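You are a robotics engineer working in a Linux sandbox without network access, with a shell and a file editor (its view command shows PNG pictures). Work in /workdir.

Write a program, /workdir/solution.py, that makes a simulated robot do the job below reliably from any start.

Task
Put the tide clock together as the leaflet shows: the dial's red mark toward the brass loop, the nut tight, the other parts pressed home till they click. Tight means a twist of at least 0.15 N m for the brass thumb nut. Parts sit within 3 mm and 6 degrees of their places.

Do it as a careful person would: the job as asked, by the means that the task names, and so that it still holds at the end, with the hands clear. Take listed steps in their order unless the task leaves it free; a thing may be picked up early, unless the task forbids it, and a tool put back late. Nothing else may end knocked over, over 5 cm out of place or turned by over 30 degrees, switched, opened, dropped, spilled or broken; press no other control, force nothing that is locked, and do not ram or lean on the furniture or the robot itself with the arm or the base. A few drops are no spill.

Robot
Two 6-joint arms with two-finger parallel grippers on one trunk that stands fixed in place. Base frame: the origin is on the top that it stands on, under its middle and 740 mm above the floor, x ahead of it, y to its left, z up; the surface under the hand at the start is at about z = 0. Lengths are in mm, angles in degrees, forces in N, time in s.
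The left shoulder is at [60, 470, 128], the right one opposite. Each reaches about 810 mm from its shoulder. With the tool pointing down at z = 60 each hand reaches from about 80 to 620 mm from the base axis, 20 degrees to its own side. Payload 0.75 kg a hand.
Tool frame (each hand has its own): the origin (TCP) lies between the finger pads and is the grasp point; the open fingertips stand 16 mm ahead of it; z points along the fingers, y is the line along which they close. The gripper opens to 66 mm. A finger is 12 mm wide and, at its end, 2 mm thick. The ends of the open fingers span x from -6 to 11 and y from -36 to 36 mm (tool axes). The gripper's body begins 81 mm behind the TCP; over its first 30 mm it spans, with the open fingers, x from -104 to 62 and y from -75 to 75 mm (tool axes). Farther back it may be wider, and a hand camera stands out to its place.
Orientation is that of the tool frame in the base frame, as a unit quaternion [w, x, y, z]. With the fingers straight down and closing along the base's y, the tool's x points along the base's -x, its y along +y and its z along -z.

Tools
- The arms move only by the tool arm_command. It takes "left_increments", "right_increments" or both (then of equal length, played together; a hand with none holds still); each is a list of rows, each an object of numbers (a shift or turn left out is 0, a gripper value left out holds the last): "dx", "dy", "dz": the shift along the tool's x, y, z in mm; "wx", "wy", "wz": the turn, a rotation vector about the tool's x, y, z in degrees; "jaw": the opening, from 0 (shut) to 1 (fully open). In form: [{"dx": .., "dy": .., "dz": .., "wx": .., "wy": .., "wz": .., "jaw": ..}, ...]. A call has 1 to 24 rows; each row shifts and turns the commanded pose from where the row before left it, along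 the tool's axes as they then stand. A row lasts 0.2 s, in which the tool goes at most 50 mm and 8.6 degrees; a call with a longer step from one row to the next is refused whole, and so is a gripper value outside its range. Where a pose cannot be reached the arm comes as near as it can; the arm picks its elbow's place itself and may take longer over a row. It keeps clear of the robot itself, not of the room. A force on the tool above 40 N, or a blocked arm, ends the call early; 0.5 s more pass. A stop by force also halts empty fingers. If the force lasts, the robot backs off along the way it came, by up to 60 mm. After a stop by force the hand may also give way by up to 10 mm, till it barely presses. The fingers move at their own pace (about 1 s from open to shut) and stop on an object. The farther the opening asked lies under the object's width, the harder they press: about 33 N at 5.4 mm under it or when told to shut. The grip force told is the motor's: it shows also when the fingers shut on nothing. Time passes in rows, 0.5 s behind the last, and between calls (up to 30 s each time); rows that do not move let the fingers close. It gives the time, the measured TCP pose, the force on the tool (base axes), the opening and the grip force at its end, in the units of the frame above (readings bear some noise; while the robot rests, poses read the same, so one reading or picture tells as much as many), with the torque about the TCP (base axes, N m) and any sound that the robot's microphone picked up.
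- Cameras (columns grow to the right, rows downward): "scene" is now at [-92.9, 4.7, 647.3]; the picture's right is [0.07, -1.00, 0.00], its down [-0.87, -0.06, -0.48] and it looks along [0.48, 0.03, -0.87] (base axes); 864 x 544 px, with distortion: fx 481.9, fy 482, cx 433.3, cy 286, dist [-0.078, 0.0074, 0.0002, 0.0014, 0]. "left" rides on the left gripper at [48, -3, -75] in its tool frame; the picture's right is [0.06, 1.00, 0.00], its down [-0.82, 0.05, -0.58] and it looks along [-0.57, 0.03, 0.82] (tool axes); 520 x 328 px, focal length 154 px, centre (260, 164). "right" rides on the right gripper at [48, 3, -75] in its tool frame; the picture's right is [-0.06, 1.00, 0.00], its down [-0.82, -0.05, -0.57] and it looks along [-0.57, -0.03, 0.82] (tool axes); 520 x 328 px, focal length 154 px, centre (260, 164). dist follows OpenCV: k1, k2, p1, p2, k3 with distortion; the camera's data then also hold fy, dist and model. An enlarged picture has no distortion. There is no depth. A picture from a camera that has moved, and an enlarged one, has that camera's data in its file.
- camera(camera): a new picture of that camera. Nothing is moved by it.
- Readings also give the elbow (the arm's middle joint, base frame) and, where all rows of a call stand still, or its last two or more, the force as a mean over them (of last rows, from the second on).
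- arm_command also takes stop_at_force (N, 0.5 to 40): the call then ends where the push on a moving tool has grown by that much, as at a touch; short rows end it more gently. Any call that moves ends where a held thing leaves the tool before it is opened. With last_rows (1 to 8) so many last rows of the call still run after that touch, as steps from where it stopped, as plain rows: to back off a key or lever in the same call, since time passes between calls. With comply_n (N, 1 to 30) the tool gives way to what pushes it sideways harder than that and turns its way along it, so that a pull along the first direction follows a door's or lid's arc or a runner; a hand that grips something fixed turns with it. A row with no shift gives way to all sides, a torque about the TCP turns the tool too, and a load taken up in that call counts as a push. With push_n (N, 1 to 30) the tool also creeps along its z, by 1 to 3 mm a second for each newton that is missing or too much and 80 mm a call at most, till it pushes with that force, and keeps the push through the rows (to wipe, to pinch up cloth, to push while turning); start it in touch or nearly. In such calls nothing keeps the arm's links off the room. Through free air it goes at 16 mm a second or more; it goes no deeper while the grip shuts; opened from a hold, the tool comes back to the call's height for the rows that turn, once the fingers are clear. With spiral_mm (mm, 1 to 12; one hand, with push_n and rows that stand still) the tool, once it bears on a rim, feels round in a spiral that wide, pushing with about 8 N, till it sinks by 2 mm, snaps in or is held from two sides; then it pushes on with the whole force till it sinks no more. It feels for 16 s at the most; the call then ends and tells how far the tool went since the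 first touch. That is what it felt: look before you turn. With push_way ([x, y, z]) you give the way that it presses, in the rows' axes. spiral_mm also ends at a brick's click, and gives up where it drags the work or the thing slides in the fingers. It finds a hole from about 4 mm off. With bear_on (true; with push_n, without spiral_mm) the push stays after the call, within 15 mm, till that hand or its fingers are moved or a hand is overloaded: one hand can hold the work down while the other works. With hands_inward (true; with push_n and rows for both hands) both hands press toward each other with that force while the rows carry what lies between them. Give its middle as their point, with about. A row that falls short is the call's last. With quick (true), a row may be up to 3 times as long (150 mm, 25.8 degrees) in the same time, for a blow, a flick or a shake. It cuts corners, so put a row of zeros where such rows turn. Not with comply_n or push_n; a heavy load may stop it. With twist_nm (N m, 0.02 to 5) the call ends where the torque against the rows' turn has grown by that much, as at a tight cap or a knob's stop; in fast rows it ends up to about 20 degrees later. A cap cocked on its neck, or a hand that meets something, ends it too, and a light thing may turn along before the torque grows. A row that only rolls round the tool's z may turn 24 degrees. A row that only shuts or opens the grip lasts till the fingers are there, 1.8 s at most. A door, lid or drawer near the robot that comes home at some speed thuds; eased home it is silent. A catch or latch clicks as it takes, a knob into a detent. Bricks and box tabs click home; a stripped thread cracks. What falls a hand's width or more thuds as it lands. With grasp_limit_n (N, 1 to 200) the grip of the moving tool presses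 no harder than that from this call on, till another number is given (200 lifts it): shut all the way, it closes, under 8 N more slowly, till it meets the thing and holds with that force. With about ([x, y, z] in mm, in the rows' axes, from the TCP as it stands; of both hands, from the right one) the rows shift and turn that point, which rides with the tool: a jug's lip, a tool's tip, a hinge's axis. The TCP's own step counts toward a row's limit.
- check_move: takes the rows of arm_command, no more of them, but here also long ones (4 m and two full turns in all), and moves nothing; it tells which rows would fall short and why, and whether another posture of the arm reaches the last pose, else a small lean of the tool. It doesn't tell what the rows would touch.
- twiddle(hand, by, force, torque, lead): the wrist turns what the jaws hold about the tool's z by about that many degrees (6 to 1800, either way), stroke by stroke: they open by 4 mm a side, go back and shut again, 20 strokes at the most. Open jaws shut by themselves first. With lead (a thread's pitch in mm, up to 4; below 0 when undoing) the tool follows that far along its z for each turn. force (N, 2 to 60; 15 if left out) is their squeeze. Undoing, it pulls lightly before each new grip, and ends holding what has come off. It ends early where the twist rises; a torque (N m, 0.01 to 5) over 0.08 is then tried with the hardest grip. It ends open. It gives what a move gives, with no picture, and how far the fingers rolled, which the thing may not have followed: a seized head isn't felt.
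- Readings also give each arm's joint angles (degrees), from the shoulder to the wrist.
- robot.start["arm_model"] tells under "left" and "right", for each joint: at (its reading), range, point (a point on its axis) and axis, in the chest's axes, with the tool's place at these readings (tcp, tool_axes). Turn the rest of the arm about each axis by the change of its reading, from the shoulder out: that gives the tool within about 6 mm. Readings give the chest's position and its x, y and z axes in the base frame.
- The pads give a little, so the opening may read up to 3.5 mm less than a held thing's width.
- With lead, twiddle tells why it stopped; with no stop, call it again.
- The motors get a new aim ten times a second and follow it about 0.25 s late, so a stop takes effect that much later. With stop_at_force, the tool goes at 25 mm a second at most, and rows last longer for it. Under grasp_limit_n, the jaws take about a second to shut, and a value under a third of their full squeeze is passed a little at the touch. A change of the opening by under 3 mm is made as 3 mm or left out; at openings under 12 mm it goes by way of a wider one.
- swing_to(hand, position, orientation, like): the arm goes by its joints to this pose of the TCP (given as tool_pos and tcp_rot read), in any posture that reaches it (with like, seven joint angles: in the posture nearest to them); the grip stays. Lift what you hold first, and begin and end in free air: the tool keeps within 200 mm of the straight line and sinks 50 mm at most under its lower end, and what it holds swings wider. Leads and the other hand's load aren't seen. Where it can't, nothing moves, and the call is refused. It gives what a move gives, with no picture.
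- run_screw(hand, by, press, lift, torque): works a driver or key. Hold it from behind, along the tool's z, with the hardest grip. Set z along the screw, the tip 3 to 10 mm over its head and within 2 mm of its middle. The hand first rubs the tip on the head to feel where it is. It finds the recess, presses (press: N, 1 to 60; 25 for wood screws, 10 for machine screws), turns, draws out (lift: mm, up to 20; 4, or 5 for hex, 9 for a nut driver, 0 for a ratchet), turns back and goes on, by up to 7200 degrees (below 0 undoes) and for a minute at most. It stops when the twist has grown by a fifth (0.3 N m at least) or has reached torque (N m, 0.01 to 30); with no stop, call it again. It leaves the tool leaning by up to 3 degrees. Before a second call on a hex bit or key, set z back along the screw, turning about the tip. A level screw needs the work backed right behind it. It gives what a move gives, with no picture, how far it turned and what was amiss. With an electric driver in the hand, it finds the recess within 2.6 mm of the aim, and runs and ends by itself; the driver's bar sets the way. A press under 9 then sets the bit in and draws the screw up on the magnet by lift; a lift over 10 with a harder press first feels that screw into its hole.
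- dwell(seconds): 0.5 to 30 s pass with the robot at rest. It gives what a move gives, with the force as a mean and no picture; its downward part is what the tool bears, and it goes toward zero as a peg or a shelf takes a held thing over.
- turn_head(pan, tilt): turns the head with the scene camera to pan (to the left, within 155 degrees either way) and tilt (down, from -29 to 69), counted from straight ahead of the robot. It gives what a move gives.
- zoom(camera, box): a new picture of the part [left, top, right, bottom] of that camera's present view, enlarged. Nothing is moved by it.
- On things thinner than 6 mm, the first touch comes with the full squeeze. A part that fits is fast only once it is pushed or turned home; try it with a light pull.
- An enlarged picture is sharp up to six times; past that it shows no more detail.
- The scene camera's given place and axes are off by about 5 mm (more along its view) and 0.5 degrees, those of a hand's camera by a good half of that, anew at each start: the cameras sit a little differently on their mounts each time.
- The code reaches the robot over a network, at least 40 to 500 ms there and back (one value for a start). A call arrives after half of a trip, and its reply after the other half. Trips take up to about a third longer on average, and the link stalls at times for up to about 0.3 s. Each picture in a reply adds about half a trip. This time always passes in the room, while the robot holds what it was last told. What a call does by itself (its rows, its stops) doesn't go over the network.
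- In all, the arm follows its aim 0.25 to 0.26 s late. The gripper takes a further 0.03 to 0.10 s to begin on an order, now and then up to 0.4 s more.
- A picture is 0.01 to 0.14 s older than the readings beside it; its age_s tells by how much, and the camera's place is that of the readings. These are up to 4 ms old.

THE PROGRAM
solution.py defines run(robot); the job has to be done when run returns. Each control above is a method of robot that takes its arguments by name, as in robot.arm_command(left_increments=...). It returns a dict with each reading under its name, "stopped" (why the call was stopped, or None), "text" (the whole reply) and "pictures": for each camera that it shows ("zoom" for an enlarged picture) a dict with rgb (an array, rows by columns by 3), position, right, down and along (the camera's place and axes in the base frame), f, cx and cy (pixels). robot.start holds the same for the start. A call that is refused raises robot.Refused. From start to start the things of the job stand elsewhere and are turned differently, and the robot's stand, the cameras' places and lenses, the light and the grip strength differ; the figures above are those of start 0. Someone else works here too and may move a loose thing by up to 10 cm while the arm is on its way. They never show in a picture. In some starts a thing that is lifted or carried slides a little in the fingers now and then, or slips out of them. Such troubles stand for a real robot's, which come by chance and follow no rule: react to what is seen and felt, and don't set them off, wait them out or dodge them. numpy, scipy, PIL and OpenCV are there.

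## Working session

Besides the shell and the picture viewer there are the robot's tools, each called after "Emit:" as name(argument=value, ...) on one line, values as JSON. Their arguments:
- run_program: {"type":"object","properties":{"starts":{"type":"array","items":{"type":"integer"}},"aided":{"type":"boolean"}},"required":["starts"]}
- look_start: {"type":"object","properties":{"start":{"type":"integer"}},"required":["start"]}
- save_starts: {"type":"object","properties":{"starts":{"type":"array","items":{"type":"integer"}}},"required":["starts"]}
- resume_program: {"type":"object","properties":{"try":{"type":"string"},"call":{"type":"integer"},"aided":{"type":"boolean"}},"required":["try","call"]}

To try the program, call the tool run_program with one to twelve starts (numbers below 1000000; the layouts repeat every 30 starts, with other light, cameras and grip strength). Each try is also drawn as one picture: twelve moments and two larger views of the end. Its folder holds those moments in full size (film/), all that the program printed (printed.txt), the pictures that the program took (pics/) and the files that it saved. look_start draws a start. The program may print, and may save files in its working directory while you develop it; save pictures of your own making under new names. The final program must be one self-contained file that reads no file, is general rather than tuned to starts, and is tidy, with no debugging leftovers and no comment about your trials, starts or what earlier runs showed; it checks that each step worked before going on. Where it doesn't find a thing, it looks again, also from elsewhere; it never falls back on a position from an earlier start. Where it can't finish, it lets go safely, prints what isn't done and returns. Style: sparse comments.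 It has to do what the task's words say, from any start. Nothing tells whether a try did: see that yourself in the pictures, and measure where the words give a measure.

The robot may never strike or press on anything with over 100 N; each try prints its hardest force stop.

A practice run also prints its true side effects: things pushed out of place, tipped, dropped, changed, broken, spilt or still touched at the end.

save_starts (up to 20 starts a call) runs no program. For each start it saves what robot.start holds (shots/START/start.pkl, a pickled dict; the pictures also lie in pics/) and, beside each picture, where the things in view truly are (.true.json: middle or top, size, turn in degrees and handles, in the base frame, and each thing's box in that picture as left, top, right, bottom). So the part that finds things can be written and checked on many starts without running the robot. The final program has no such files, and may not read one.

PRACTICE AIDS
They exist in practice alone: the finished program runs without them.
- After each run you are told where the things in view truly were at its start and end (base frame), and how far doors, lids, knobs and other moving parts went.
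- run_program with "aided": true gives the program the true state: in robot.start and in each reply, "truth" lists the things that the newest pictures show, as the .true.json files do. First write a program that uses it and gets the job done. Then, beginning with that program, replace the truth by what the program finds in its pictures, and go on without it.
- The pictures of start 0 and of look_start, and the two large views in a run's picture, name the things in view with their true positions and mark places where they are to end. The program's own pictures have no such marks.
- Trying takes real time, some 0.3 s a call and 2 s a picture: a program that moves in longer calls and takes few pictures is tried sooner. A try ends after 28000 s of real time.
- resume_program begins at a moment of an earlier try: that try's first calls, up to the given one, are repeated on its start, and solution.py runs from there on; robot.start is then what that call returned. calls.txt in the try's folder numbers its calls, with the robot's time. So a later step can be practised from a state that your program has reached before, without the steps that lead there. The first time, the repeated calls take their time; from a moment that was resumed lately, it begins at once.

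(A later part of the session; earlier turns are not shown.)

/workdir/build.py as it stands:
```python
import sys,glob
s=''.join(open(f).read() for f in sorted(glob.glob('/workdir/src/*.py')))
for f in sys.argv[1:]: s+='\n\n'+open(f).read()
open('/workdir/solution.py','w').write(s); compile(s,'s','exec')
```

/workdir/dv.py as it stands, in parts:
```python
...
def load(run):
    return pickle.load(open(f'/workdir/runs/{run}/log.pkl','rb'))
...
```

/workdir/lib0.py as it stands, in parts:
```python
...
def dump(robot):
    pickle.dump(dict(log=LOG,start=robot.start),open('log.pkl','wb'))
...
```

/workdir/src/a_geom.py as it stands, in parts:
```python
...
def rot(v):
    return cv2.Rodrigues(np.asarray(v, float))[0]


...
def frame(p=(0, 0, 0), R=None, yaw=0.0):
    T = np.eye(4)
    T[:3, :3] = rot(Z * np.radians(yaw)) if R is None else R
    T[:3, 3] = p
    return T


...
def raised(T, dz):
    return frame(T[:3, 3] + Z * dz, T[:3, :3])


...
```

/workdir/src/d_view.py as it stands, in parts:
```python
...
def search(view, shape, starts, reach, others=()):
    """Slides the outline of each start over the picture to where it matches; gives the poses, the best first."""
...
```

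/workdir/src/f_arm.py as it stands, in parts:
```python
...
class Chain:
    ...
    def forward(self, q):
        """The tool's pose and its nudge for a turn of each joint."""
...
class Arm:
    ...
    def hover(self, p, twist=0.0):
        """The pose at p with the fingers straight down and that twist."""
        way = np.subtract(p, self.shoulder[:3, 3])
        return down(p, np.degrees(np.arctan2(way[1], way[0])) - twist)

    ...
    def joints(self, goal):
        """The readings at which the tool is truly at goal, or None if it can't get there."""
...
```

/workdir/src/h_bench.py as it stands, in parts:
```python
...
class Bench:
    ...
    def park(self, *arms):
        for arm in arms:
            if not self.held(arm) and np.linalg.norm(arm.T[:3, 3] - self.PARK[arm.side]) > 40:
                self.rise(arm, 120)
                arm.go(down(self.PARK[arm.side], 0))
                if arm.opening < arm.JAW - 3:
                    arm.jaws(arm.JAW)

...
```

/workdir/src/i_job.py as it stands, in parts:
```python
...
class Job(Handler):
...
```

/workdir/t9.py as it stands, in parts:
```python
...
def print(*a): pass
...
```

```bash
cd /workdir && cat src/c_parts.py src/g_eye.py; cat dbg.py e2.py e4.py; ls runs | tail -30
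```

```text
# ---------------------------------------------------------------- the kit's outlines
# Each frame lies under the part's axis, the cell's on it. The loop, the red mark and the
# hand's tip lie toward +y, the cell's gold end toward +x.

SIDES = (-1, 1)


def case_shape(bare=True):
    s = Shape()
    s.tube(0, 74.4, 10.4, 11.4)
    s.tube(74.4, 85, 0, 36)
    s.tube(74.4, 79, 36, 41)
    s.circle(85, Z * 36, WARM, 90)
    s.circle(85, Z * 4, WARM, 90, face=-1)
    for r, side, n in ((15.8, 1, 28), (8.9, -1, 16)):
        s.circle(r, np.array([0, 99, 32.8]), GOLD, n, side)
        s.circle(r, np.array([0, 99, 28.2]), GOLD, n, side, -1)
    if not bare:
        return s
    s.circle(74.4, Z * 41, LIGHT, 90, side=-1, drawn=True)
    s.block((-26, 43, 11.4), (26, 58, 12.6))
    for a in SIDES:
        for b in SIDES:
            s.block((a * 27.7, b * 16.2, 11.4), (a * 30.9, b * 30.9, 17.6), DARK, (1, 5, 1))
            s.block((a * 16.2, b * 27.7, 11.4), (a * 30.9, b * 30.9, 17.6), DARK, (5, 1, 1))
            s.block((a * 15.1, 50.5 + b * 7.5, 11.4), (a * 20.9, 50.5 + b * 10.3, 17.2), DARK, (2, 1, 1))
        s.block((a * 26.3, 43.5, 11.4), (a * 29.3, 57.5, 23))
        s.polygon([(a * 38 + u * 6.1, 47.5 + v * 6.1) for u, v in ((-1, -1), (1, -1), (1, 1), (-1, 1))], 11.4, BLUE, 4)
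        for z, face in ((12.6, Z), (11.4, -Z)):
            s.line((-14, 50.5 + a * 7.5, z), (14, 50.5 + a * 7.5, z), a * Y + face, DARK, 8, (face, a * Y))
    return s


def cell_shape():
    s, axis = Shape(), np.zeros(3)
    s.block((-25, -5, -5), (23.6, 5, 5))
    s.rod(6.8, axis - X * 25, axis + X * 8.9, BLUE, 16)
    s.rod(6.8, axis + X * 8.9, axis + X * 23.6, GOLD, 7)
    s.circle(6.8, axis - X * 25, BLUE, 24, face=-1, axis=X)
    s.circle(6.8, axis + X * 23.6, GOLD, 24, axis=X)
    a = np.linspace(0, 2 * np.pi, 24, endpoint=False)[:, None]
    radial = np.cos(a) * Y + np.sin(a) * Z
    s.add(axis + X * 8.9 + 6.8 * radial, np.cross(X, radial), X, radial, radial, BLUE, True)
    return s


def movement_shape():
    s = Shape()
    s.block((-26.75, -26.75, 0.2), (26.75, 26.75, 16.9), DARK, (16, 16, 4))
    s.tube(0, 3.9, 17, 37.3)
    s.tube(0, 2, 37.3, 46)
    s.rod(3.9, Z * 17, Z * 37.3, GOLD, 8)
    s.circle(3.9, Z * 17, GOLD, 14, face=-1)
    s.circle(3.9, Z * 37.3, GOLD, 14)
    s.rod(2, Z * 39, Z * 45.6, ANY, 3)
    return s


def dial_shape():
    s = Shape()
    s.tube(0, 73, 0, 3.2)
    s.tube(0, 11.8, 3.2, 12)
    s.circle(70.8, Z * 3.2, DARK, 72, drawn=True)
    s.circle(69.7, Z * 3.2, DARK, 72, side=-1, drawn=True)
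    s.polygon([(-11.65, 45.1), (11.65, 45.1), (0, 69.7)], 3.2, RED, 10)
    s.circle(11.8, Z * 12, GOLD, 32)
    s.circle(11.8, Z * 3.2, GOLD, 32, face=-1)
    s.rod(11.8, Z * 3.2, Z * 12, GOLD, 2)
    s.circle(4.35, Z * 12, ANY, 16, side=-1, drawn=True)
    return s


def nut_shape():
    s = Shape()
    s.tube(0, 13.5, 0, 7.5)
    s.circle(13.5, Z * 7.5, ANY, 72)
    s.circle(13.5, Z * 0, ANY, 72, face=-1)
    s.rod(13.5, Z * 0, Z * 8, ANY, 2)
    s.circle(4.3, Z * 8, ANY, 28, side=-1, drawn=True)
    s.circle(4.3, Z * -0.5, ANY, 28, side=-1, face=-1, drawn=True)
    return s


def hand_shape():
    s = Shape()
    s.tube(0, 7.4, 0, 11.4)
    s.block((-3, -20, 0.2), (3, 28, 1.3))
    s.circle(7.4, Z * 11.4, RED, 28)
    s.circle(7.4, Z * 0, RED, 28, face=-1)
    s.rod(7.4, Z * 0, Z * 11.4, RED, 3)
    edges = [((-5.2, -20), (5.2, -20), -Y, 6), ((-0.6, 58.2), (0.6, 58.2), Y, 2)]
    for a in SIDES:
        edges += [((a * 4.1, 8), (a * 1.4, 58.2), a * X, 22), ((a * 3.5, -8), (a * 5.2, -20), a * X, 6)]
    for (p, q, out, n), (z, face) in product(edges, ((1.3, Z), (0.2, -Z))):
        s.line((*p, z), (*q, z), out + face, RED, n, (face, out))
    return s


def rim_shape():
    s = Shape()
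    s.tube(76, 84, 7, 15)
    s.circle(86, Z * 16, BLUE, 90)
    s.circle(85.85, Z * 0, BLUE, 90, face=-1)
    s.circle(75.9, Z * 18, BLUE, 90, side=-1)
    s.circle(73.9, Z * 5.8, BLUE, 90, side=-1, face=-1)
    return s


def finger_shape(opening):
    """The outline of both fingers as the hand's camera sees it, in the tool frame."""
    s = Shape()
    for a in SIDES:
        tip, inner, back, top, heel = ((x, a * (opening / 2 + y), z) for x, y, z in (
            (8.28, 2.1, 15.84), (8.28, 0, 15.84), (-1.57, 0, 15.74), (14.44, 15.7, -15), (-12, 2.7, -15)))
        for p, q, out, n in ((tip, top, X + Z, 14), (tip, inner, X + Z, 2),
                             (inner, back, Z - a * Y, 10), (back, heel, -X - a * Y, 14)):
            s.line(p, q, out, DARK, n, (-Z, Z))
    return s


def finger_hulls(opening):
    lower = [(9.5, -0.7, 16.5), (9.5, 3, 16.5), (-3, -0.7, 16.5), (15.5, 17, -14), (-14, 2, -15),
             (-26, 5, -50), (20, 32, -40), (-26, 32, -50)]
    upper = [(23, 2, -25), (23, 32, -25), (23, 2, -62), (23, 32, -62), (-20, 4, -50), (-20, 32, -50)]
    return [(np.array(P) + Y * opening / 2) * (1, a, 1) for a in SIDES for P in (lower, upper)]


class Head:
    """The scene camera's place as it is told."""

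    def __init__(self, belief, T):
        self.belief, self.T = belief, T

    def jacobian(self, origin):
        return np.zeros((6, len(self.belief.P)))


class Eye(Body):
    """A camera, on the head or on an arm."""

    def __init__(self, link, belief, name, arm=None):
        self.link, self.name, self.arm = link, name, arm
        self.whole = View(link.start["pictures"][name])
        if arm:
            super().__init__(belief, inv(arm.told) @ self.whole.T, spread(2.5, 3.5, 0.3, 0.3), arm)
        else:
            super().__init__(belief, frame(), spread(5, 6, 0.6, 0.6), Head(belief, self.whole.T))

    def picture(self):
        pic = self.link("camera", camera=self.name)["pictures"][self.name]
        if not self.arm:
            self.parent.T = camera_pose(pic)
        return View(pic, self.T)

    def zoom(self, P, margin):
        """An enlarged picture of the points P, or None if they are out of sight."""
        self.whole.T = self.T
        P = P[apply(inv(self.T), P)[:, 2] > 25]
        if not len(P):
            return None
        uv, size = self.whole.project(P), np.array([self.whole.w, self.whole.h])
        pad = margin * self.whole.scale(P.mean(0))
        lo, hi = np.maximum(uv.min(0) - pad, 0), np.minimum(uv.max(0) + pad, size)
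        if (hi - lo).min() < 4:
            return None
        half = size / 2 * np.clip(((hi - lo) / size).max(), 1 / 6, 1)
        middle = np.clip((lo + hi) / 2, half, size - half)
        box = [float(v) for v in (*(middle - half), *(middle + half))]
        pic = self.link("zoom", camera=self.name, box=box)["pictures"]["zoom"]
        return View(pic, self.T)

    def find_fingers(self):
        """Learns from the open fingers where the camera truly sits on the hand."""
        arm, shape = self.arm, finger_shape(self.arm.opening)
        view = self.zoom(apply(arm.T, [(0, -36, 16), (0, 36, 16), (14, 0, -15), (-12, 0, -15)]), 10)
        found = fit(view, shape, arm.T, arm.T, self.belief.doubt(arm, self), radii=(6, 4, 3, 2, 1.4, 1, 0.6))
        if found.support > 0.6:
            self.belief.learn(arm, self, found)
        return found.support > 0.6


# ---------------------------------------------------------------- the parts

TIP, PINCH = np.array([3.0, 0, 15.8]), np.array([0, 0, 10.0])


def pointing(p, yaw, lean=0.0):
    """The tool with its fingertips at p; lean tips the wrist toward the tool's +x."""
    return down(np.add(p, Z * 5 * abs(np.sin(np.radians(lean)))), yaw) @ frame(R=rot(-Y * np.radians(lean))) @ frame(-TIP)


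class Part(Body):
    """A part of the clock.

    rings: how it shows on the Map, at the height level; mark: the kind of edge that tells it from other things;
    width and pinches: across the fingers, and where their tips hold it; gap: how much wider they open to let go;
    period: the turn that maps it onto itself (0 if round); seat: its place in the case;
    gates: heights over the seat, each just above where it could catch;
    rest: where it lies before it is made fast, and slack: how much higher it may seem to lie;
    droop and wobble: how it hangs in the fingers, and how much that varies along and about the tool's axes;
    tumbles: the turns in which it may come to lie after a fall, and middle: where it is taken hold of then.
    """
    foot, gap, carry, twist, period, mark, clicks, tumbles, middle = 0.0, 12.0, 72.0, 0.0, 360, ANY, True, (), 0 * Z
    yaws, leans, droop, wobble, slack = (0, 180), (0, 10, -10, 18, -18), 0.0, sigmas(0.3, 0.1, 0.3, 0.5, 1, 0.5), 3.5

    def __init__(self, belief):
        super().__init__(belief, frame(), spread(1, 1, 1, 1))
        self.known = self.handled = self.fast = False
        self.tries, self.presses, self.fumbles = 0, 0, []
        grid = np.mgrid[-90:91:3, -90:91:3, :1].reshape(3, -1).T
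        self.sole = grid[np.isfinite(self.shape.top(grid))]
        self.cloud = np.vstack([self.shape.samples(np.array([9.0, 9, 500]))[0], self.sole])

    @property
    def fallen(self):
        return bool(self.tumbles) and tilt_of(self.T) > 50

    def points(self):
        return apply(self.T, self.cloud)

    def lying(self, R):
        """The pose with the turn R in which it touches the table, its middle over the origin."""
        return frame((*(-R @ self.middle)[:2], -(self.cloud @ R[2]).min()), R)

    def hull(self):
        a = np.linspace(0, 2 * np.pi, 16, endpoint=False)
        return apply(self.T, [(self.radius * np.cos(t), self.radius * np.sin(t), z - self.foot)
                              for t in a for z in (0, self.height)])

    def aloft(self, T):
        return raised(T, max(self.carry - apply(T, self.cloud)[:, 2].min(), 0))

    def hinge(self):
        """The level axis about which a fallen part is turned toward upright."""
        return unit(np.cross(self.T[:3, 2], Z)) if tilt_of(self.T) < 165 else self.T[:3, 0]

    def grips(self):
        """The ways to hold it: a cost, and the tool's pose in the part's frame."""
        if self.fallen:
            (x, y, _), p = self.hinge(), apply(self.T, self.middle)
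            p[2], across = max(p[2], 8.5) - 3, np.degrees(np.arctan2(-x, y))
            return [((lean / 48) ** 2, inv(self.T) @ pointing(p, across + yaw, lean) @ frame(4 * Z))
                    for yaw in (0, 180) for lean in (0, 20, -20, 48, -36)]
        return [((lean / 12) ** 2 + self.hiding(yaw), frame(yaw=yaw) @ pointing(pinch, 0, lean))
                for yaw in self.yaws for pinch in self.pinches for lean in self.leans]

    def hiding(self, yaw):
        return 0.0

    def stance(self, righting):
        """The pose, at the origin, in which it is set down; a fallen part is turned that far toward upright."""
        if self.fallen:
            return self.lying(rot(self.hinge() * np.radians(righting)) @ self.T[:3, :3])
        return frame(Z * self.foot, yaw=yaw_of(self.T))

    def turns(self):
        """The turns of the part that are as good as one another on its seat."""
        return [frame(yaw=yaw) for yaw in range(0, 360, self.period or 20)]


class Case(Part):
    name, shape, mark = "case", case_shape(), GOLD
    rings, level = [("warm", 0, 80, 1), ("warm", 105, 125, -1)], 22
    radius, height = 115, 41

    def close(self):
        """From now on the dial hides what is inside."""
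        self.shape, self.rings, self.level = case_shape(bare=False), [("edge", 76, 86, 1), ("blue", 20, 66, 0.3)], 38


class Cell(Part):
    name, shape, mark = "cell", cell_shape(), GOLD
    rings, level = [("blue", 0, 9, 0.8), ("warm", 8, 26, 0.06), ("blue", 27, 36, -0.4)], 8
    radius, height, foot, width, pinches, gap = 27, 14, 7.0, 13.6, [(0, 0, -4)], 6
    seat, gates, rest, slack, top = (0, 50.5, 19.6), (13,), 6.5, 1.6, 6.8

    def turns(self):
        """Rolled a little, so that the hand leans away from the case's wall."""
        return [frame(R=rot(X * np.radians(angle))) for angle in (10, 18)]


class Movement(Part):
    name, shape, mark, period, yaws = "movement", movement_shape(), GOLD, 90, (0, 90, 180, 270)
    rings, level = [("dark", 8, 25, 1), ("dark", 46, 56, -1), ("odd", 52, 62, -1)], 10
    radius, height, width, pinches = 38, 47, 53.5, [(0, 0, 5)]
    seat, gates, rest, slack, top = (0, 0, 11.4), (9,), 0.8, 2.2, 17
    tumbles, middle = [65 * X, 90 * X, 112 * X, 133 * X], Z * 8.5


class Pointer(Part):
    """A part that is held by a round hub, best with its mark in sight between the fingers."""
    yaws = (50, 70, 90, 110, 130, 230, 250, 270, 290, 310)

    def hiding(self, yaw):
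        return (wrap(yaw - 90, 180) / 25) ** 2


class Dial(Pointer):
    name, shape, mark, clicks = "dial", dial_shape(), RED, False
    rings, level = [("blue", 20, 66, 0.3), ("warm", 0, 10, 0.7), ("blue", 80, 95, -0.5)], 8
    radius, height, width, pinches = 73, 12, 23.7, [(0, 0, 5)]
    seat, gates, rest = (0, 0, 28.8), (32, 22.5), 0


class Nut(Part):
    name, shape, clicks, period, yaws, leans = "nut", nut_shape(), False, 0, range(0, 360, 20), (0,)
    rings, level = [("brass", 0, 13, 0.5), ("odd", 0, 16, 0.6), ("odd", 23, 30, -1), ("blue", 0, 25, -0.15)], 5
    radius, height, width, pinches = 14, 8, 27, [(-2, 0, 1.5)]
    seat, gates, rest, pitch, twist = (0, 0, 41.1), (19, 10), 7.4, 1.25, -150
    tumbles, middle, threaded = [90 * X], Z * 3.75, False

    def turn_over(self):
        """Its two faces look alike, but only one takes the thread."""
        self.local = self.local @ frame(2 * self.middle, rot(X * np.pi))


class Hand(Pointer):
    name, shape, mark = "hand", hand_shape(), RED
    rings, level = [("red", 0, 8, 1), ("red", 10, 40, 0.04), ("red", 14, 22, -0.8)], 6
    radius, height, width, pinches = 59, 12, 14.9, [(0, 0, 3)]
    seat, gates, rest, top = (0, 0, 50.3), (10,), 1, 11.4
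    tumbles, middle = [90 * Y, -90 * Y, 180 * Y], Z * 7.5


class Rim(Part):
    name, shape, mark, period, yaws = "rim", rim_shape(), BLUE, 0, range(0, 360, 20)
    rings, level = [("blue", 76, 86, 1), ("blue", 30, 62, -0.6)], 10
    radius, height, width, pinches, gap, carry = 86, 18, 12, [(0, 80, 7), (0, -80, 7)], 8, 84
    seat, gates, rest, top = (0, 0, 36), (8,), 1, 18
    droop, wobble, slack = 3.7, sigmas(0.4, 0.15, 1.2, 1.5, 1.2, 1.5), 2.8
import pickle,time,builtins,sys
LOG=open('log.txt','w') if 'OFFLINE' not in globals() else sys.stdout
def print(*a): builtins.print(*a,file=LOG,flush=True)
np.set_printoptions(precision=2,suppress=True,linewidth=200)
NAMES=dict(case='tide clock case',dial='tide dial',cell='clock cell',movement='clock movement',nut='brass thumb nut',hand='red clock hand',rim='blue clock rim')
def true_pose(things,name):
    t=[t for t in things or [] if t['name']==NAMES[name]]
    if not t: return None
    t=t[0]; T=frame((t['centre'][0],t['centre'][1],t['foot_top_z'][0]),yaw=t['yaw'])
    return T@frame((0,{'case':-15,'hand':-19}.get(name,0),0))
def six(d): return '[%s | %s]'%(' '.join('%.1f'%v for v in d[:3]),' '.join('%.1f'%v for v in np.degrees(d[3:])))
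class D: opts=[]; inmatch=False; pic=0; count=0; n=0; truth=None; t=0; job=None; draw=True
REC=[]
def _measure(self,eye,view,part,_m=Bench.measure):
    D.last=found=_m(self,eye,view,part); found.off=offset(found.T,part.T); found.chi=self.belief.surprise(part,eye,found) if len(found.met) else 0
    D.opts.append(found)
    if not D.inmatch: report(self,eye,view,part,found,found.support>.6,'probe')
    return found
def _match(self,eye,view,part,slips=(),_m=Bench.match):
    D.opts=[]; D.inmatch=True
    rec=dict(call=D.pic,eye=eye.name,camT=eye.T,tool=eye.arm.T if eye.arm else None,holder=part.parent.T if isinstance(part.parent,Arm) else None,mask=cv2.imencode('.png',view.mask)[1],part=part.name,closed=self.dial.fast,T=part.T,cov=self.belief.doubt(part,eye),
             others=[(o.name,o.T) for o in self.parts if o is not part and o.known],slips=bool(slips),truth=[t for t in D.truth or [] if t['name']==NAMES[part.name]])
    got=_m(self,eye,view,part,slips); D.inmatch=False
    found=got or max(D.opts,key=lambda f:f.merit)
    report(self,eye,view,part,found,bool(got),'slip%d'%D.opts.index(found) if D.opts.index(found) else '')
    rec.update(n=D.count,found=found.T,support=found.support,good=bool(got)); REC.append(rec)
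    return got
def report(self,eye,view,part,found,good,note):
    D.count+=1
    tr=[t for t in D.truth or [] if t['name']==NAMES[part.name]]
    print('    look',D.count,eye.name,part.name,'sup %.2f mark %.2f n %d chi %.0f'%(found.support,found.share(part.mark,-1),len(found.met),found.chi),six(found.off),'at',np.round(found.T[:3,3],1),'%.1f tilt %.0f'%(yaw_of(found.T),tilt_of(found.T)),note,'' if good else 'BAD',
          *(['TRUE',np.round(true_pose(tr,part.name)[:3,3]),tr[0]['yaw'],tr[0]['tilt']] if tr else []))
    if D.draw:
        im=view.rgb.astype(np.uint8).copy(); im[view.mask>0]=im[view.mask>0]*.8+[0,40,40]
        P,uv,n,k=view.outline(part.shape,found.T,self.others(part))
        if len(P):
            d,w=view.edges(uv,n,k,max(2,0.6*view.scale(found.T[:3,3])))
            for p,dd,ww in zip(uv,d,w): cv2.circle(im,(int(round(p[0]*16)),int(round(p[1]*16))),18,(0,255,0) if ww>.15 and abs(dd)<1.5 else (255,0,255),-1,cv2.LINE_AA,4)
        cv2.putText(im,'%d %s %.2f'%(D.count,part.name,found.support),(4,16),0,.55,(255,255,0) if good else (255,0,0),2)
        cv2.imwrite('L%03d.jpg'%D.count,im[...,::-1],[cv2.IMWRITE_JPEG_QUALITY,80])
Bench.measure=_measure; Bench.match=_match
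KNOWN=('stops so far','time_s','left_','right_','chest','head pan','left joints','right joints')
def extra(r): return ' / '.join(l for l in r['text'].split('\n') if l and not l.startswith(KNOWN))
def _call(self,control,_c=Link.__call__,**kw):
    o=_c(self,control,**kw); D.n+=1; D.t=o.get('time_s',D.t)
    if control in('zoom','camera'): D.truth=o.get('truth'); D.pic=D.n
    if (control not in('zoom','camera') or 'heard' in o['text']) and extra(o): print('    >>',D.n,control,extra(o)[:300])
    return o
Link.__call__=_call
def trace(cls,*names):
    for name in names:
        def f(self,*a,_f=getattr(cls,name),_n=name,**k):
            print('  ##',_n,*[getattr(x,'name',getattr(x,'side','')) for x in a],'call',D.n,'t %.0f'%D.t)
            return _f(self,*a,**k)
        setattr(cls,name,f)
trace(Bench,'survey','gauge','locate')
SKIP=('link','belief','chain','whole','shape','cloud','sole','table')
def save(J,tag):
    objs=J.belief.members+[J.scene.parent]; nm={id(m):i for i,m in enumerate(objs)}
    st=[{k:(('ref',nm[id(v)]) if id(v) in nm else v) for k,v in m.__dict__.items() if k not in SKIP} for m in objs]
    pickle.dump((J.link.start,J.belief.P,st,D.n,J.pan,J.link.clicks),open('ck_%s.pkl'%tag,'wb')); print('CHECKPOINT',tag,'call',D.n)
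def restore(robot,path,cls):
    start,P,st,D.n,pan,clicks=pickle.load(open(path,'rb'))
    class R:
        Refused=robot.Refused
        def __getattr__(s,k): return getattr(robot,k)
    r=R(); r.start=start; J=cls(r); J.belief.P=P; J.pan=pan; J.link.clicks=clicks; objs=J.belief.members+[J.scene.parent]
    for m,d in zip(objs,st):
        for k,v in d.items():
            if k not in SKIP: setattr(m,k,objs[v[1]] if isinstance(v,tuple) and v[:1]==('ref',) else v)
    if J.dial.fast: J.case.close()
    J.link('dwell',seconds=0.5)
    return J
trace(Job,'pick','set_down','insert','press','release','withdraw','screw','stroke','take_nut','fasten_nut','bring','approach','align')
def _advance(self,part,_f=Job.advance):
    D.job=self; pickle.dump(REC,open('rec.pkl','wb')); print('=====',part.name,part.tries); save(self,'%s%d'%(part.name,part.tries)); _f(self,part)
    if part.fast: print('  DONE',part.name,'miss',np.array(self.miss(part)),'call',D.n,'t %.0f'%D.t,'real %.0f'%(time.time()-T0))
Job.advance=_advance; T0=time.time()
def _plan(self,part,start,targets,clear,_f=Planner.plan):
    p=_f(self,part,start,targets,clear)
    print('    plan',part.name,np.round(start[:2,3]),'->',np.round(targets[0][:2,3]),'cost %.1f'%p.cost,*([p.arm.side,'lean %.0f %.0f'%(180-tilt_of(start@p.grip),180-tilt_of(p.target@p.grip)),'twists',[round(p.arm.sense*np.degrees(p.arm.joints(T@p.grip)[5])) for T in (start,raised(p.target,clear))],'span %.0f'%p.arm.span(raised(p.target,clear)@p.grip)] if p.arm else []))
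    return p
Planner.plan=_plan
def _step(self,goal,tip=np.eye(4),load=0.0,_f=Arm.step):
    _f(self,goal,tip,load); print('      step',D.n,self.side[0],six(offset(self.T@tip,goal)),'z %.1f'%(self.T@tip)[2,3],'F',self.force,*(['load',load] if load else []))
Arm.step=_step
def _roll(self,a,_f=Arm.roll):
    _f(self,a); print('      roll',D.n,'%.0f twist %.0f tq %.3f'%(a,self.twist,self.roll_torque),'F',self.force,'z %.1f w %.1f'%(self.T[2,3],self.opening))
Arm.roll=_roll
def _grasp(self,arm,part,T,_f=Job.grasp):
    try: _f(self,arm,part,T)
    finally: print('    grasp',part.name,arm.opening,six(offset(arm.T,T)))
Job.grasp=_grasp
def _regard(self,arm,part,_f=Job.regard):
    b=part.local; r=_f(self,arm,part); print('    held',r,six(offset(part.local,b)),'w',arm.opening); return r
Job.regard=_regard

def _leave(self,_f=Job.leave):
    _f(self); pickle.dump(REC,open('rec.pkl','wb'))
    for p in self.parts[1:]: print('  FINAL',p.name,p.fast,np.array(self.miss(p)))
    print('  FINAL calls',D.n,'t %.0f'%D.t,'real %.0f'%(time.time()-T0)); builtins.print('undone',[p.name for p in self.parts[1:] if not (p.fast and self.placed(p))])
Job.leave=_leave
class Abort(Exception): pass
def _locate(self,part,_f=Bench.locate):
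    try: _f(self,part)
    except Trouble as t:
        D.lost=getattr(D,'lost',0)+1
        if D.lost>=2: raise Abort(str(t))
        raise
Bench.locate=_locate
def run(robot):
    job=Job(robot)
    try: job.prepare(); job.assemble()
    except (Trouble,Failure,Abort) as t: print(t)
    finally: pickle.dump(REC,open('rec.pkl','wb'))
    job.leave()
def run(robot):
    J=restore(robot,CK,Job)
    try: J.assemble()
    except (Trouble,Failure,Abort) as t: print(t)
    J.leave()
def _stop(self,part,_f=Job.advance):
    if part.name==STOP: raise Abort('stop')
    _f(self,part)
Job.advance=_stop
CK='/workdir/runs/035_start77/ck_movement2.pkl'; STOP='dial'
033_start48
033_start49
034_start49
035_start60
035_start62
035_start63
035_start65
035_start68
035_start71
035_start72
035_start74
035_start76
035_start77
035_start78
035_start79
036_start79
037_start79
038_start77
039_start100
039_start103
039_start104
039_start105
039_start107
039_start108
039_start91
039_start94
039_start96
039_start97
039_start98
039_start99
```

```bash
cd /workdir && grep -h "out of reach\|robot's body\|cannot\|short by" runs/0[23]*/log.txt runs/0[23]*/*/log.txt 2>/dev/null | cut -c1-260 | sed 's/>> [0-9]* //' | sort | uniq -c | sort -rn | head -40; grep -l "out of reach" runs/*/log.txt; ls runs/039_start105 | head -30
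```

```text
      5     arm_command left hand out of reach, approached as far as the arm can: row 1 (row 1: the arm would meet the robot's body; short by 23.0 mm and 0.0 degrees)
      3     arm_command left hand out of reach, approached as far as the arm can: row 1 (row 1: the arm would meet the robot's body; short by 24.0 mm and 0.0 degrees)
      2     arm_command left hand out of reach, approached as far as the arm can: row 1 (row 1: the arm would meet the robot's body; short by 25.0 mm and 0.0 degrees)
      1     arm_command left hand out of reach, approached as far as the arm can: row 5 (row 5: the arm would meet the robot's body; short by 8.0 mm and 0.0 degrees)
      1     arm_command left hand out of reach, approached as far as the arm can: row 4 (row 4: the arm would meet the robot's body; short by 18.0 mm and 1.0 degrees)
      1     arm_command left hand out of reach, approached as far as the arm can: row 3 (row 3: the arm would meet the robot's body; short by 8.0 mm and 0.0 degrees)
      1     arm_command left hand out of reach, approached as far as the arm can: row 2 (row 2: the arm would meet the robot's body; short by 4.0 mm and 1.0 degrees)
      1     arm_command left hand out of reach, approached as far as the arm can: row 2 (row 2: the arm would meet the robot's body; short by 4.0 mm and 0.0 degrees)
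      1     arm_command left hand out of reach, approached as far as the arm can: row 1 (row 1: the arm would meet the robot's body; short by 7.0 mm and 1.0 degrees)
      1     arm_command left hand out of reach, approached as far as the arm can: row 1 (row 1: the arm would meet the robot's body; short by 26.0 mm and 0.0 degrees)
      1     arm_command left hand out of reach, approached as far as the arm can: row 1 (row 1: the arm would meet the robot's body; short by 22.0 mm and 0.0 degrees)
      1     arm_command left hand out of reach, approached as far as the arm can: row 1 (row 1: the arm would meet the robot's body; short by 20.0 mm and 0.0 degrees)
      1     arm_command left hand out of reach, approached as far as the arm can: row 1 (row 1: the arm is stretched; short by 16.0 mm and 2.0 degrees)
runs/034_start49/log.txt
runs/039_start105/log.txt
L001.jpg
L002.jpg
L003.jpg
L004.jpg
L005.jpg
L006.jpg
L007.jpg
L008.jpg
L009.jpg
L010.jpg
L011.jpg
L012.jpg
L013.jpg
L014.jpg
L015.jpg
L016.jpg
L017.jpg
L018.jpg
L019.jpg
L020.jpg
L021.jpg
L022.jpg
L023.jpg
L024.jpg
L025.jpg
L026.jpg
L027.jpg
L028.jpg
L029.jpg
L030.jpg
```

```bash
cd /workdir && awk '/===== movement 1/,/===== movement 4/' runs/039_start105/log.txt | cut -c1-250 | head -90; python3 -c "
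import pickle
s=pickle.load(open('shots/0/start.pkl','rb'))
print(s['arm_model']['left']); print(s['text'][:1500])"
```

```text
===== movement 1
CHECKPOINT movement1 call 87
  ## locate case call 88 t 120
    look 33 scene case sup 0.94 mark 0.97 n 377 chi 0 [-0.0 -0.0 0.0 | -0.0 -0.0 -0.0] at [335.   92.4  -0. ] -94.4 tilt 0  
  ## locate movement call 89 t 120
    look 34 scene movement sup 0.92 mark 0.82 n 106 chi 2 [0.0 0.0 -0.1 | 0.0 0.0 -0.0] at [ 93.  313.1  -0.1] 4.4 tilt 0  
  ## bring movement call 90 t 120
    plan movement [ 93. 313.] -> [335.  92.] cost 16.9 left lean 10 10 twists [9, 45] span 457
    plan movement [ 93. 313.] -> [170.  35.] cost 16.7 left lean 10 10 twists [9, 9] span 429
    plan movement [ 93. 313.] -> [ 198. -155.] cost 21.9 left lean 18 18 twists [15, 7] span 586
    plan movement [ 93. 313.] -> [182. 172.] cost 16.7 left lean 10 10 twists [9, -5] span 308
    plan movement [ 93. 313.] -> [ 150. -180.] cost 29.2 left lean 18 18 twists [-50, 169] span 596
    plan movement [ 93. 313.] -> [142. 202.] cost 16.7 left lean 10 10 twists [9, -13] span 270
    plan movement [ 93. 313.] -> [ 232. -192.] cost inf
  ## pick left movement  call 90 t 120
    look 35 left movement sup 0.90 mark 0.89 n 105 chi 3 [1.0 0.5 0.2 | 0.1 -0.0 0.0] at [ 94.  313.6   0.2] 4.4 tilt 0  
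    look 36 left movement sup 0.87 mark 0.81 n 103 chi 2 [0.0 -0.3 -0.0 | 0.1 0.0 0.0] at [ 93.3 313.   -0.1] 4.4 tilt 0  
      step 97 l [-0.4 -0.7 1.9 | 0.4 -0.1 -0.1] z 25.9 F [-0.6 -0.4  2.2]
    >> 98 arm_command left hand out of reach, approached as far as the arm can: row 2 (row 2: the arm would meet the robot's body; short by 4.0 mm and 1.0 degrees)
      step 98 l [0.4 -0.4 3.7 | 0.4 -0.1 0.1] z 25.7 F [-0.5 -0.4 -0.3]
      step 99 l [0.4 -0.3 3.7 | 0.4 -0.1 0.1] z 25.7 F [-0.3 -0.9  1.8]
      step 100 l [-0.9 -0.3 4.0 | 0.4 -0.1 -0.2] z 26.0 F [1.3 0.1 0.8]
      step 101 l [0.9 -1.0 3.7 | 0.3 -0.5 0.2] z 25.6 F [-0.7  0.2  0.8]
      step 102 l [0.7 -2.9 4.1 | -0.4 -0.6 0.4] z 26.1 F [0.7 0.9 0.6]
    >> 103 arm_command left hand out of reach, approached as far as the arm can: row 2 (row 2: the arm would meet the robot's body; short by 4.0 mm and 0.0 degrees)
      step 103 l [0.5 -2.4 5.5 | -0.7 -0.6 0.4] z 27.4 F [ 0.7 -2.   0.4]
      step 104 l [0.8 -3.8 6.5 | -1.7 -0.7 0.2] z 28.4 F [-0.3 -1.6  0.7]
      step 105 l [0.7 -3.1 7.8 | -2.4 -0.8 0.3] z 29.7 F [-0.4 -1.   0.9]
      step 106 l [0.5 -5.3 8.0 | -3.0 -0.8 0.4] z 29.9 F [-1.2  1.4  0.1]
      step 107 l [1.8 -3.2 6.5 | -2.3 -0.3 1.1] z 28.5 F [ 0.6  2.1 -0.7]
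      step 108 l [2.6 -4.2 7.4 | -2.5 -0.7 0.0] z 29.3 F [0.1 1.9 0.2]
      step 109 l [0.5 -3.4 6.0 | -2.0 -0.5 0.3] z 28.0 F [ 0.2  2.  -0.7]
      step 110 l [0.9 -4.2 6.0 | -2.2 -0.8 -0.9] z 27.9 F [-1.7  0.6  0.7]
      step 111 l [1.1 -3.9 6.9 | -2.3 -0.3 0.8] z 28.9 F [ 0.7  0.3 -0.8]
      step 112 l [1.6 -5.2 7.2 | -2.5 -1.0 -0.8] z 29.1 F [-0.9  0.7  2. ]
      step 113 l [1.2 -3.8 7.5 | -2.3 -0.4 0.7] z 29.5 F [0.6 0.  0.8]
    grasp movement 65.8 [1.2 -3.8 7.5 | -2.3 -0.4 0.7]
movement: the fingers don't get round the movement
===== movement 2
CHECKPOINT movement2 call 113
  ## locate case call 116 t 164
    look 37 scene case sup 0.95 mark 0.94 n 377 chi 0 [-0.0 -0.0 -0.0 | 0.0 -0.0 -0.0] at [335.2  92.3  -0. ] -94.4 tilt 0  
  ## locate movement call 117 t 164
    look 38 scene movement sup 0.95 mark 0.82 n 106 chi 2 [0.0 0.0 -0.1 | -0.0 -0.0 -0.0] at [ 93.3 313.3  -0.1] 4.4 tilt 0  
  ## bring movement call 118 t 164
    plan movement [ 93. 313.] -> [335.  92.] cost 8.6 left lean 0 0 twists [5, 37] span 484
  ## pick left movement  call 118 t 164
    look 39 left movement sup 0.91 mark 0.96 n 105 chi 0 [0.2 -0.2 0.1 | -0.0 0.0 -0.0] at [ 93.4 313.1   0.1] 4.4 tilt 0  
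    look 40 left movement sup 0.86 mark 0.74 n 105 chi 1 [0.2 0.1 -0.0 | 0.0 -0.0 -0.0] at [ 93.4 313.4  -0.1] 4.3 tilt 0  
      step 125 l [1.8 -3.3 6.6 | -2.4 -0.3 0.3] z 29.4 F [-0.2 -0.2  2.2]
      step 126 l [2.3 -4.2 6.5 | -2.4 -0.7 0.3] z 27.2 F [0.1 0.3 0.8]
      step 127 l [-0.3 -2.5 6.1 | -1.7 -0.2 -0.2] z 26.8 F [ 0.3  1.8 -0.7]
      step 128 l [1.7 -4.1 6.4 | -2.3 -0.8 0.5] z 27.1 F [ 0.1  1.1 -0.2]
      step 129 l [0.1 -3.6 7.1 | -2.1 -0.3 -0.6] z 27.9 F [-1.5  0.6  0.1]
      step 130 l [1.8 -5.6 6.7 | -2.6 -0.7 0.2] z 27.4 F [-0.2  0.5  0.9]
      step 131 l [0.5 -3.4 7.0 | -2.0 -0.6 -0.1] z 27.8 F [ 0.6  0.5 -0.1]
      step 132 l [0.3 -5.0 6.7 | -2.4 -0.6 -0.2] z 27.4 F [-0.5  0.9  0.8]
      step 133 l [1.3 -5.0 7.0 | -2.5 -0.6 -0.1] z 27.7 F [0.4 0.4 0.6]
      step 134 l [1.1 -3.6 6.5 | -2.0 -0.5 0.3] z 27.3 F [-0.2 -0.1  1.6]
      step 135 l [0.8 -4.7 6.8 | -2.4 -0.6 -0.1] z 27.5 F [-0.3  0.2  0.7]
      step 136 l [2.1 -4.0 7.1 | -2.3 -0.5 0.0] z 27.9 F [-0.3  1.2  0.6]
      step 137 l [1.5 -4.5 6.3 | -2.3 -0.5 0.1] z 27.0 F [1.2 0.5 0.4]
      step 138 l [1.5 -3.6 6.2 | -2.1 -0.5 0.3] z 27.0 F [0.6 1.3 1.1]
      step 139 l [1.5 -4.6 6.3 | -2.2 -0.4 -0.5] z 27.1 F [0.7 1.6 0.4]
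      step 140 l [1.5 -4.6 6.5 | -2.3 -0.5 -0.4] z 27.2 F [0.6 0.7 0.3]
      step 141 l [0.1 -3.9 6.1 | -2.1 -0.4 0.3] z 26.9 F [ 0.9 -0.6  0.3]
    grasp movement 65.8 [0.1 -3.9 6.1 | -2.1 -0.4 0.3]
movement: the fingers don't get round the movement
===== movement 3
CHECKPOINT movement3 call 141
  ## locate case call 144 t 205
    look 41 scene case sup 0.94 mark 0.94 n 377 chi 0 [0.0 -0.0 0.0 | 0.0 -0.0 -0.0] at [335.2  92.3   0. ] -94.4 tilt 0  
  ## locate movement call 145 t 205
    look 42 scene movement sup 0.92 mark 0.82 n 106 chi 2 [0.0 0.0 -0.1 | -0.0 0.0 -0.0] at [ 93.3 313.3  -0.1] 4.4 tilt 0  
  ## bring movement call 146 t 205
    plan movement [ 93. 313.] -> [335.  92.] cost 12.6 left lean 0 0 twists [-84, 37] span 485
    plan movement [ 93. 313.] -> [170.  35.] cost 12.5 left lean 0 0 twists [-84, -3] span 466
    plan movement [ 93. 313.] -> [ 198. -155.] cost 17.3 left lean 18 18 twists [129, -5] span 586
    plan movement [ 93. 313.] -> [182. 172.] cost 12.5 left lean 0 0 twists [-84, 5] span 344
    plan movement [ 93. 313.] -> [ 150. -180.] cost 21.7 left lean 18 18 twists [-50, 169] span 596
    plan movement [ 93. 313.] -> [142. 202.] cost 12.5 left lean 0 0 twists [-84, 0] span 305
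    plan movement [ 93. 313.] -> [ 232. -192.] cost inf
  ## pick left movement  call 146 t 205
    look 43 left movement sup 0.78 mark 0.54 n 106 chi 1 [-0.1 -0.2 0.0 | -0.1 0.0 0.0] at [ 93.2 313.1  -0.1] 4.4 tilt 0  
    >> 150 arm_command left hand out of reach, approached as far as the arm can: row 4 (row 4: the arm would meet the robot's body; short by 18.0 mm and 1.0 degrees)
    look 44 left movement sup 0.77 mark 0.43 n 106 chi 1 [0.0 -0.2 -0.1 | -0.1 0.0 -0.0] at [ 93.3 313.1  -0.1] 4.4 tilt 0  
    >> 152 arm_command left hand out of reach, approached as far as the arm can: row 3 (row 3: the arm would meet the robot's body; short by 8.0 mm and 0.0 degrees)
    >> 153 arm_command left hand out of reach, approached as far as the arm can: row 5 (row 5: the arm would meet the robot's body; short by 8.0 mm and 0.0 degrees)
      step 153 l [-7.0 13.5 75.8 | -3.2 -1.3 0.1] z 98.5 F [-1.2 -0.5  0.7]
    grasp movement 65.8 [-7.0 13.5 77.8 | -3.2 -1.3 0.1]
{'at': [51.18, 13.26, 0.0, 68.83, 0.02, 99.21, 50.89], 'range': [[-175.0, 175.0], [-104.0, 70.0], [0.0, 0.0], [2.0, 178.0], [-175.0, 175.0], [-105.0, 126.0], [-175.0, 175.0]], 'point': [[60.0, 470.0, -48.0], [60.0, 470.0, 0.0], [60.0, 470.0, 0.0], [139.5, 371.2, 278.4], [263.7, 216.9, 305.9], [325.8, 139.7, 319.7], [324.2, 141.6, 214.9]], 'axis': [[0.0, 0.0, -1.0], [0.7791, 0.6269, 0.0], [0.0, 0.0, 0.0], [0.7791, 0.6269, 0.0], [-0.621, 0.7717, -0.1376], [0.7791, 0.6269, -0.0004], [0.0146, -0.0175, 0.9997]], 'slides': [False, False, False, False, False, False, False], 'tcp': [322.9, 143.2, 120.0], 'tool_axes': [[-0.9999, 0.0042, 0.0138], [0.0044, 0.9998, 0.0174], [-0.0138, 0.0175, -0.9998]]}
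time_s: 0.0
left_tool_pos: [323.0, 143.6, 248.1]
left_tcp_rot: [-0.007, 0.002, 1.0, 0.009]
left_force: [-0.3, -0.2, 0.2]
left_ft_torque: [0.0, 0.04, -0.01]
left_grip_width: 66.0
left_grasp_force: 0.0
left_joint angles: [51.2, 13.3, 0.0, 68.8, 0.0, 99.2, 50.9]
left_elbow: [139.2, 370.9, 406.1]
right_tool_pos: [333.5, -111.2, 215.5]
right_tcp_rot: [-0.006, -0.005, 1.0, -0.008]
right_force: [0.0, 0.1, -0.3]
right_ft_torque: [-0.05, -0.01, -0.01]
right_grip_width: 66.0
right_grasp_force: 0.1
right_joint angles: [52.6, 19.4, 0.0, 66.0, 0.1, 95.7, 52.0]
right_elbow: [155.1, -346.1, 391.1]
chest position: [-0.1, 0.0, 128.0]
chest axes: [[1.0, 0.0004, 0.0], [-0.0004, 1.0, 0.0], [0.0, 0.0, 1.0]]
head pan, tilt: [4.1, 61.0]
```

```bash
cd /workdir && cat > e5.py <<'EOF'
def run(robot):
    J=Job(robot); arm=J.left
    J.park(*J.arms)
    def chk(Ts):
        qs=[arm.joints(T) for T in Ts]
        rows,_=arm.rows([arm.chain.forward(q)[0] for q in qs])
        r=robot.check_move(left_increments=rows)
        return r
    sh=arm.shoulder[:3,3]
    r=chk([arm.hover((93,313,100),5),arm.hover((93,313,22),5),arm.hover((93,313,22),-84)])
    builtins.print({k:v for k,v in r.items() if k!='pictures'})
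    r=chk([arm.hover((200,313,100),5)])
    builtins.print({k:v for k,v in r.items() if k!='pictures'})
    r=chk([arm.hover((93,313,22),-84)])
    builtins.print({k:v for k,v in r.items() if k!='pictures'})
EOF
python3 build.py dbg.py e5.py; python3 - <<'EOF'
import json,glob
for s in range(20):
    try:
        th=json.load(open(glob.glob('/workdir/shots/%d/pics/*scene*.true.json'%s)[0]))
    except Exception as e: print(s,e); continue
    th=th if isinstance(th,list) else th.get('things',th)
    print(s,[(t['name'].split()[-1],[round(v) for v in t['centre'][:2]]) for t in th if any(k in t['name'] for k in('clock','tide','thumb'))])
EOF
```

```text
0 [('case', [371, 64]), ('dial', [378, 294]), ('cell', [201, 32]), ('movement', [200, 293]), ('nut', [216, 166]), ('hand', [118, -179]), ('rim', [376, -156])]
1 [('case', [397, 29]), ('dial', [421, 236]), ('cell', [212, 41]), ('movement', [204, 126]), ('nut', [82, 247]), ('hand', [161, -167]), ('rim', [397, -216])]
2 [('case', [382, 108]), ('dial', [505, 340]), ('cell', [180, 126]), ('movement', [181, -7]), ('nut', [144, 243]), ('hand', [171, -200]), ('rim', [396, -141])]
3 [('case', [348, 89]), ('dial', [380, 390]), ('cell', [119, 189]), ('movement', [286, 242]), ('nut', [99, -3]), ('hand', [148, -189]), ('rim', [341, -163])]
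4 [('case', [343, 142]), ('dial', [261, 505]), ('cell', [276, 358]), ('movement', [350, 347]), ('nut', [111, 271]), ('hand', [118, 32]), ('rim', [343, -116])]
5 [('case', [334, 37]), ('dial', [267, 319]), ('cell', [197, -196]), ('movement', [146, 48]), ('nut', [46, 143]), ('hand', [121, -144]), ('rim', [353, -208])]
6 [('case', [402, 28]), ('dial', [338, 226]), ('cell', [194, -143]), ('movement', [229, -8]), ('nut', [134, 253]), ('hand', [236, -240]), ('rim', [402, -194])]
7 [('case', [361, 85]), ('dial', [335, 306]), ('cell', [158, 34]), ('movement', [131, 199]), ('nut', [81, 105]), ('hand', [66, -83]), ('rim', [374, -148])]
8 [('case', [335, 166]), ('dial', [386, 442]), ('cell', [150, 229]), ('movement', [230, 402]), ('nut', [35, 288]), ('hand', [100, 153]), ('rim', [335, -96])]
9 [('case', [373, 153]), ('dial', [373, 387]), ('cell', [162, 47]), ('movement', [157, 256]), ('nut', [228, 74]), ('hand', [128, -46]), ('rim', [403, -111])]
10 [('case', [412, 14]), ('dial', [389, 299]), ('cell', [211, -35]), ('movement', [235, 68]), ('nut', [229, 187]), ('hand', [253, -208]), ('rim', [403, -197])]
11 [('case', [406, 24]), ('dial', [431, 212]), ('cell', [179, 33]), ('movement', [275, 302]), ('nut', [165, 156]), ('hand', [158, -192]), ('rim', [415, -202])]
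12 [('case', [390, 23]), ('dial', [440, 243]), ('cell', [108, -168]), ('movement', [142, 172]), ('nut', [279, 269]), ('hand', [148, -24]), ('rim', [399, -199])]
13 [('case', [348, 100]), ('dial', [300, 341]), ('cell', [219, -199]), ('movement', [115, 320]), ('nut', [155, 41]), ('hand', [155, 195]), ('rim', [344, -154])]
14 [('case', [407, 18]), ('dial', [348, 351]), ('cell', [314, 162]), ('movement', [234, -23]), ('nut', [177, 352]), ('hand', [149, -219]), ('rim', [416, -184])]
15 [('case', [345, 91]), ('dial', [358, 368]), ('cell', [169, 19]), ('movement', [88, 313]), ('nut', [134, 114]), ('hand', [102, -54]), ('rim', [369, -135])]
16 [('case', [400, 37]), ('dial', [313, 339]), ('cell', [116, -181]), ('movement', [244, 119]), ('nut', [173, 185]), ('hand', [183, 7]), ('rim', [384, -188])]
17 [('case', [406, 38]), ('dial', [430, 244]), ('cell', [183, -93]), ('movement', [267, 246]), ('nut', [257, 96]), ('hand', [180, -190]), ('rim', [403, -176])]
18 [('case', [368, 81]), ('dial', [420, 270]), ('cell', [197, -95]), ('movement', [192, 171]), ('nut', [444, 386]), ('hand', [137, 38]), ('rim', [394, -115])]
19 [('case', [413, 11]), ('dial', [334, 196]), ('cell', [220, -47]), ('movement', [252, 31]), ('nut', [316, 345]), ('hand', [106, -34]), ('rim', [416, -189])]
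```

Emit:
run_program(starts=[105])

```text
start 105: the program ran to its end; ended at 7 s after 5 calls; force stops 0; side effects: none; picture: runs/040_start105/film.png
truly, at the start (base frame, mm): tide clock case middle [345.0, 91.0, 21.0], turned -94.0 degrees; tide dial middle [358.0, 368.0, 6.0], turned 135.0 degrees; clock cell middle [169.0, 19.0, 7.0], turned 108.0 degrees; clock movement middle [88.0, 313.0, 23.0], turned -86.0 degrees; brass thumb nut middle [134.0, 114.0, 4.0], turned -27.0 degrees; red clock hand middle [102.0, -54.0, 6.0], turned 40.0 degrees; blue clock rim middle [369.0, -135.0, 9.0], turned 10.0 degrees; cell cradle middle [205.0, -65.0, 7.0], turned -90.0 degrees; leaflet middle [589.0, 70.0, 133.0], turned -90.0 degrees; green hopper middle [405.0, -325.0, 25.0], turned -90.0 degrees; white sleeve middle [310.0, -340.0, 11.0], turned -90.0 degrees; grounds tray middle [210.0, -359.0, 19.0], turned -180.0 degrees; cone burr middle [320.0, -420.0, 13.0], turned -90.0 degrees; ring burr middle [410.0, -420.0, 10.0], turned -90.0 degrees
truly, at the end (base frame, mm): tide clock case middle [345.0, 91.0, 21.0], turned -94.0 degrees; tide dial middle [358.0, 368.0, 6.0], turned 135.0 degrees; clock cell middle [169.0, 19.0, 7.0], turned 108.0 degrees; clock movement middle [88.0, 313.0, 23.0], turned -86.0 degrees; brass thumb nut middle [134.0, 114.0, 4.0], turned -27.0 degrees; red clock hand middle [102.0, -54.0, 6.0], turned 40.0 degrees; blue clock rim middle [369.0, -135.0, 9.0], turned 10.0 degrees; grounds tray middle [210.0, -359.0, 19.0], turned -180.0 degrees; white sleeve middle [310.0, -340.0, 11.0], turned -90.0 degrees; cone burr middle [320.0, -420.0, 13.0], turned -90.0 degrees; green hopper middle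 [405.0, -325.0, 25.0], turned -90.0 degrees; ring burr middle [410.0, -420.0, 10.0], turned -90.0 degrees; cell cradle middle [205.0, -65.0, 7.0], turned -90.0 degrees; table mill box middle [370.0, -540.0, 95.0], turned -90.0 degrees
{'stopped': None, 'text': "left hand would fall short: row 3 (row 3: the arm would meet the robot's body; short by 0.0 mm and 45.0 degrees; no clear posture reaches the last pose from here; it does with the tool turned by [9.0, 12.0, 0.0] degrees about the base axes)", 'left hand would fall short': "row 3 (row 3: the arm would meet the robot's body; short by 0.0 mm and 45.0 degrees; no clear posture reaches the last pose from here; it does with the tool turned by [9.0, 12.0, 0.0] degrees about the base axes)"}
{'stopped': None, 'text': 'every row is in reach', 'every row is in reach': ''}
{'stopped': None, 'text': "left hand would fall short: row 1 (row 1: the arm would meet the robot's body; short by 27.0 mm and 1.0 degrees; no clear posture reaches the last pose from here; it does with the tool turned by [9.0, 12.0, 0.0] degrees about the base axes)", 'left hand would fall short': "row 1 (row 1: the arm would meet the robot's body; short by 27.0 mm and 1.0 degrees; no clear posture reaches the last pose from here; it does with the tool turned by [9.0, 12.0, 0.0] degrees about the base axes)"}
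```

```bash
cd /workdir && cat > e5.py <<'EOF'
import re,json
def run(robot):
    J=Job(robot); J.park(*J.arms); out=[]
    def probe(arm,hub,az,tw,lean,z,far,near):
        u=np.array([np.cos(np.radians(az)),np.sin(np.radians(az)),0])
        p=np.r_[hub,z]+far*u
        T=arm.hover(p,tw); T[:3,:3]=rot(np.cross(Z,u)*np.radians(lean))@T[:3,:3]
        q=arm.joints(T); q2=arm.joints(raised(T,150))
        if q is None or q2 is None: return None
        poses=[arm.chain.forward(x)[0] for x in np.linspace(arm.aim,q2,4)[1:]]+[T,frame(-(far-near)*u)@T]
        r=robot.check_move(**{arm.side+'_increments':arm.rows(poses)[0]})['text']
        m=re.search(r'row 5: ([^;]*); short by ([\d.]+) mm',r)
        bad='row 4:' in r or 'row 3:' in r
        res=near+float(m.group(2)) if m else near
        out.append((arm.side,list(hub),az,tw,lean,z,res,bad,r)); return '%3.0f%s'%(res,'!' if bad else ' ' if not m or 'body' in m.group(1) else '?')
    TW=(-160,-135,-90,-45,-20,0,20,45,90,135,160)
    for az in (-110,-90,-70,-45,-20,0):
        for lean,z in ((0,20),(10,20),(18,20),(0,100)):
            builtins.print('shoulder az',az,'lean',lean,'z',z,*[probe(J.left,(60,470),az,tw,lean,z,330,90) for tw in TW])
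    for az in (90,60,30,0,-40):
        for lean,z in ((0,20),(18,20),(0,100)):
            builtins.print('mast az',az,'lean',lean,'z',z,*[probe(J.left,(0,0),az,tw,lean,z,220,0) for tw in TW])
    json.dump(out,open('probe.json','w'))
EOF
python3 build.py dbg.py e5.py
```

```text
(no output)
```

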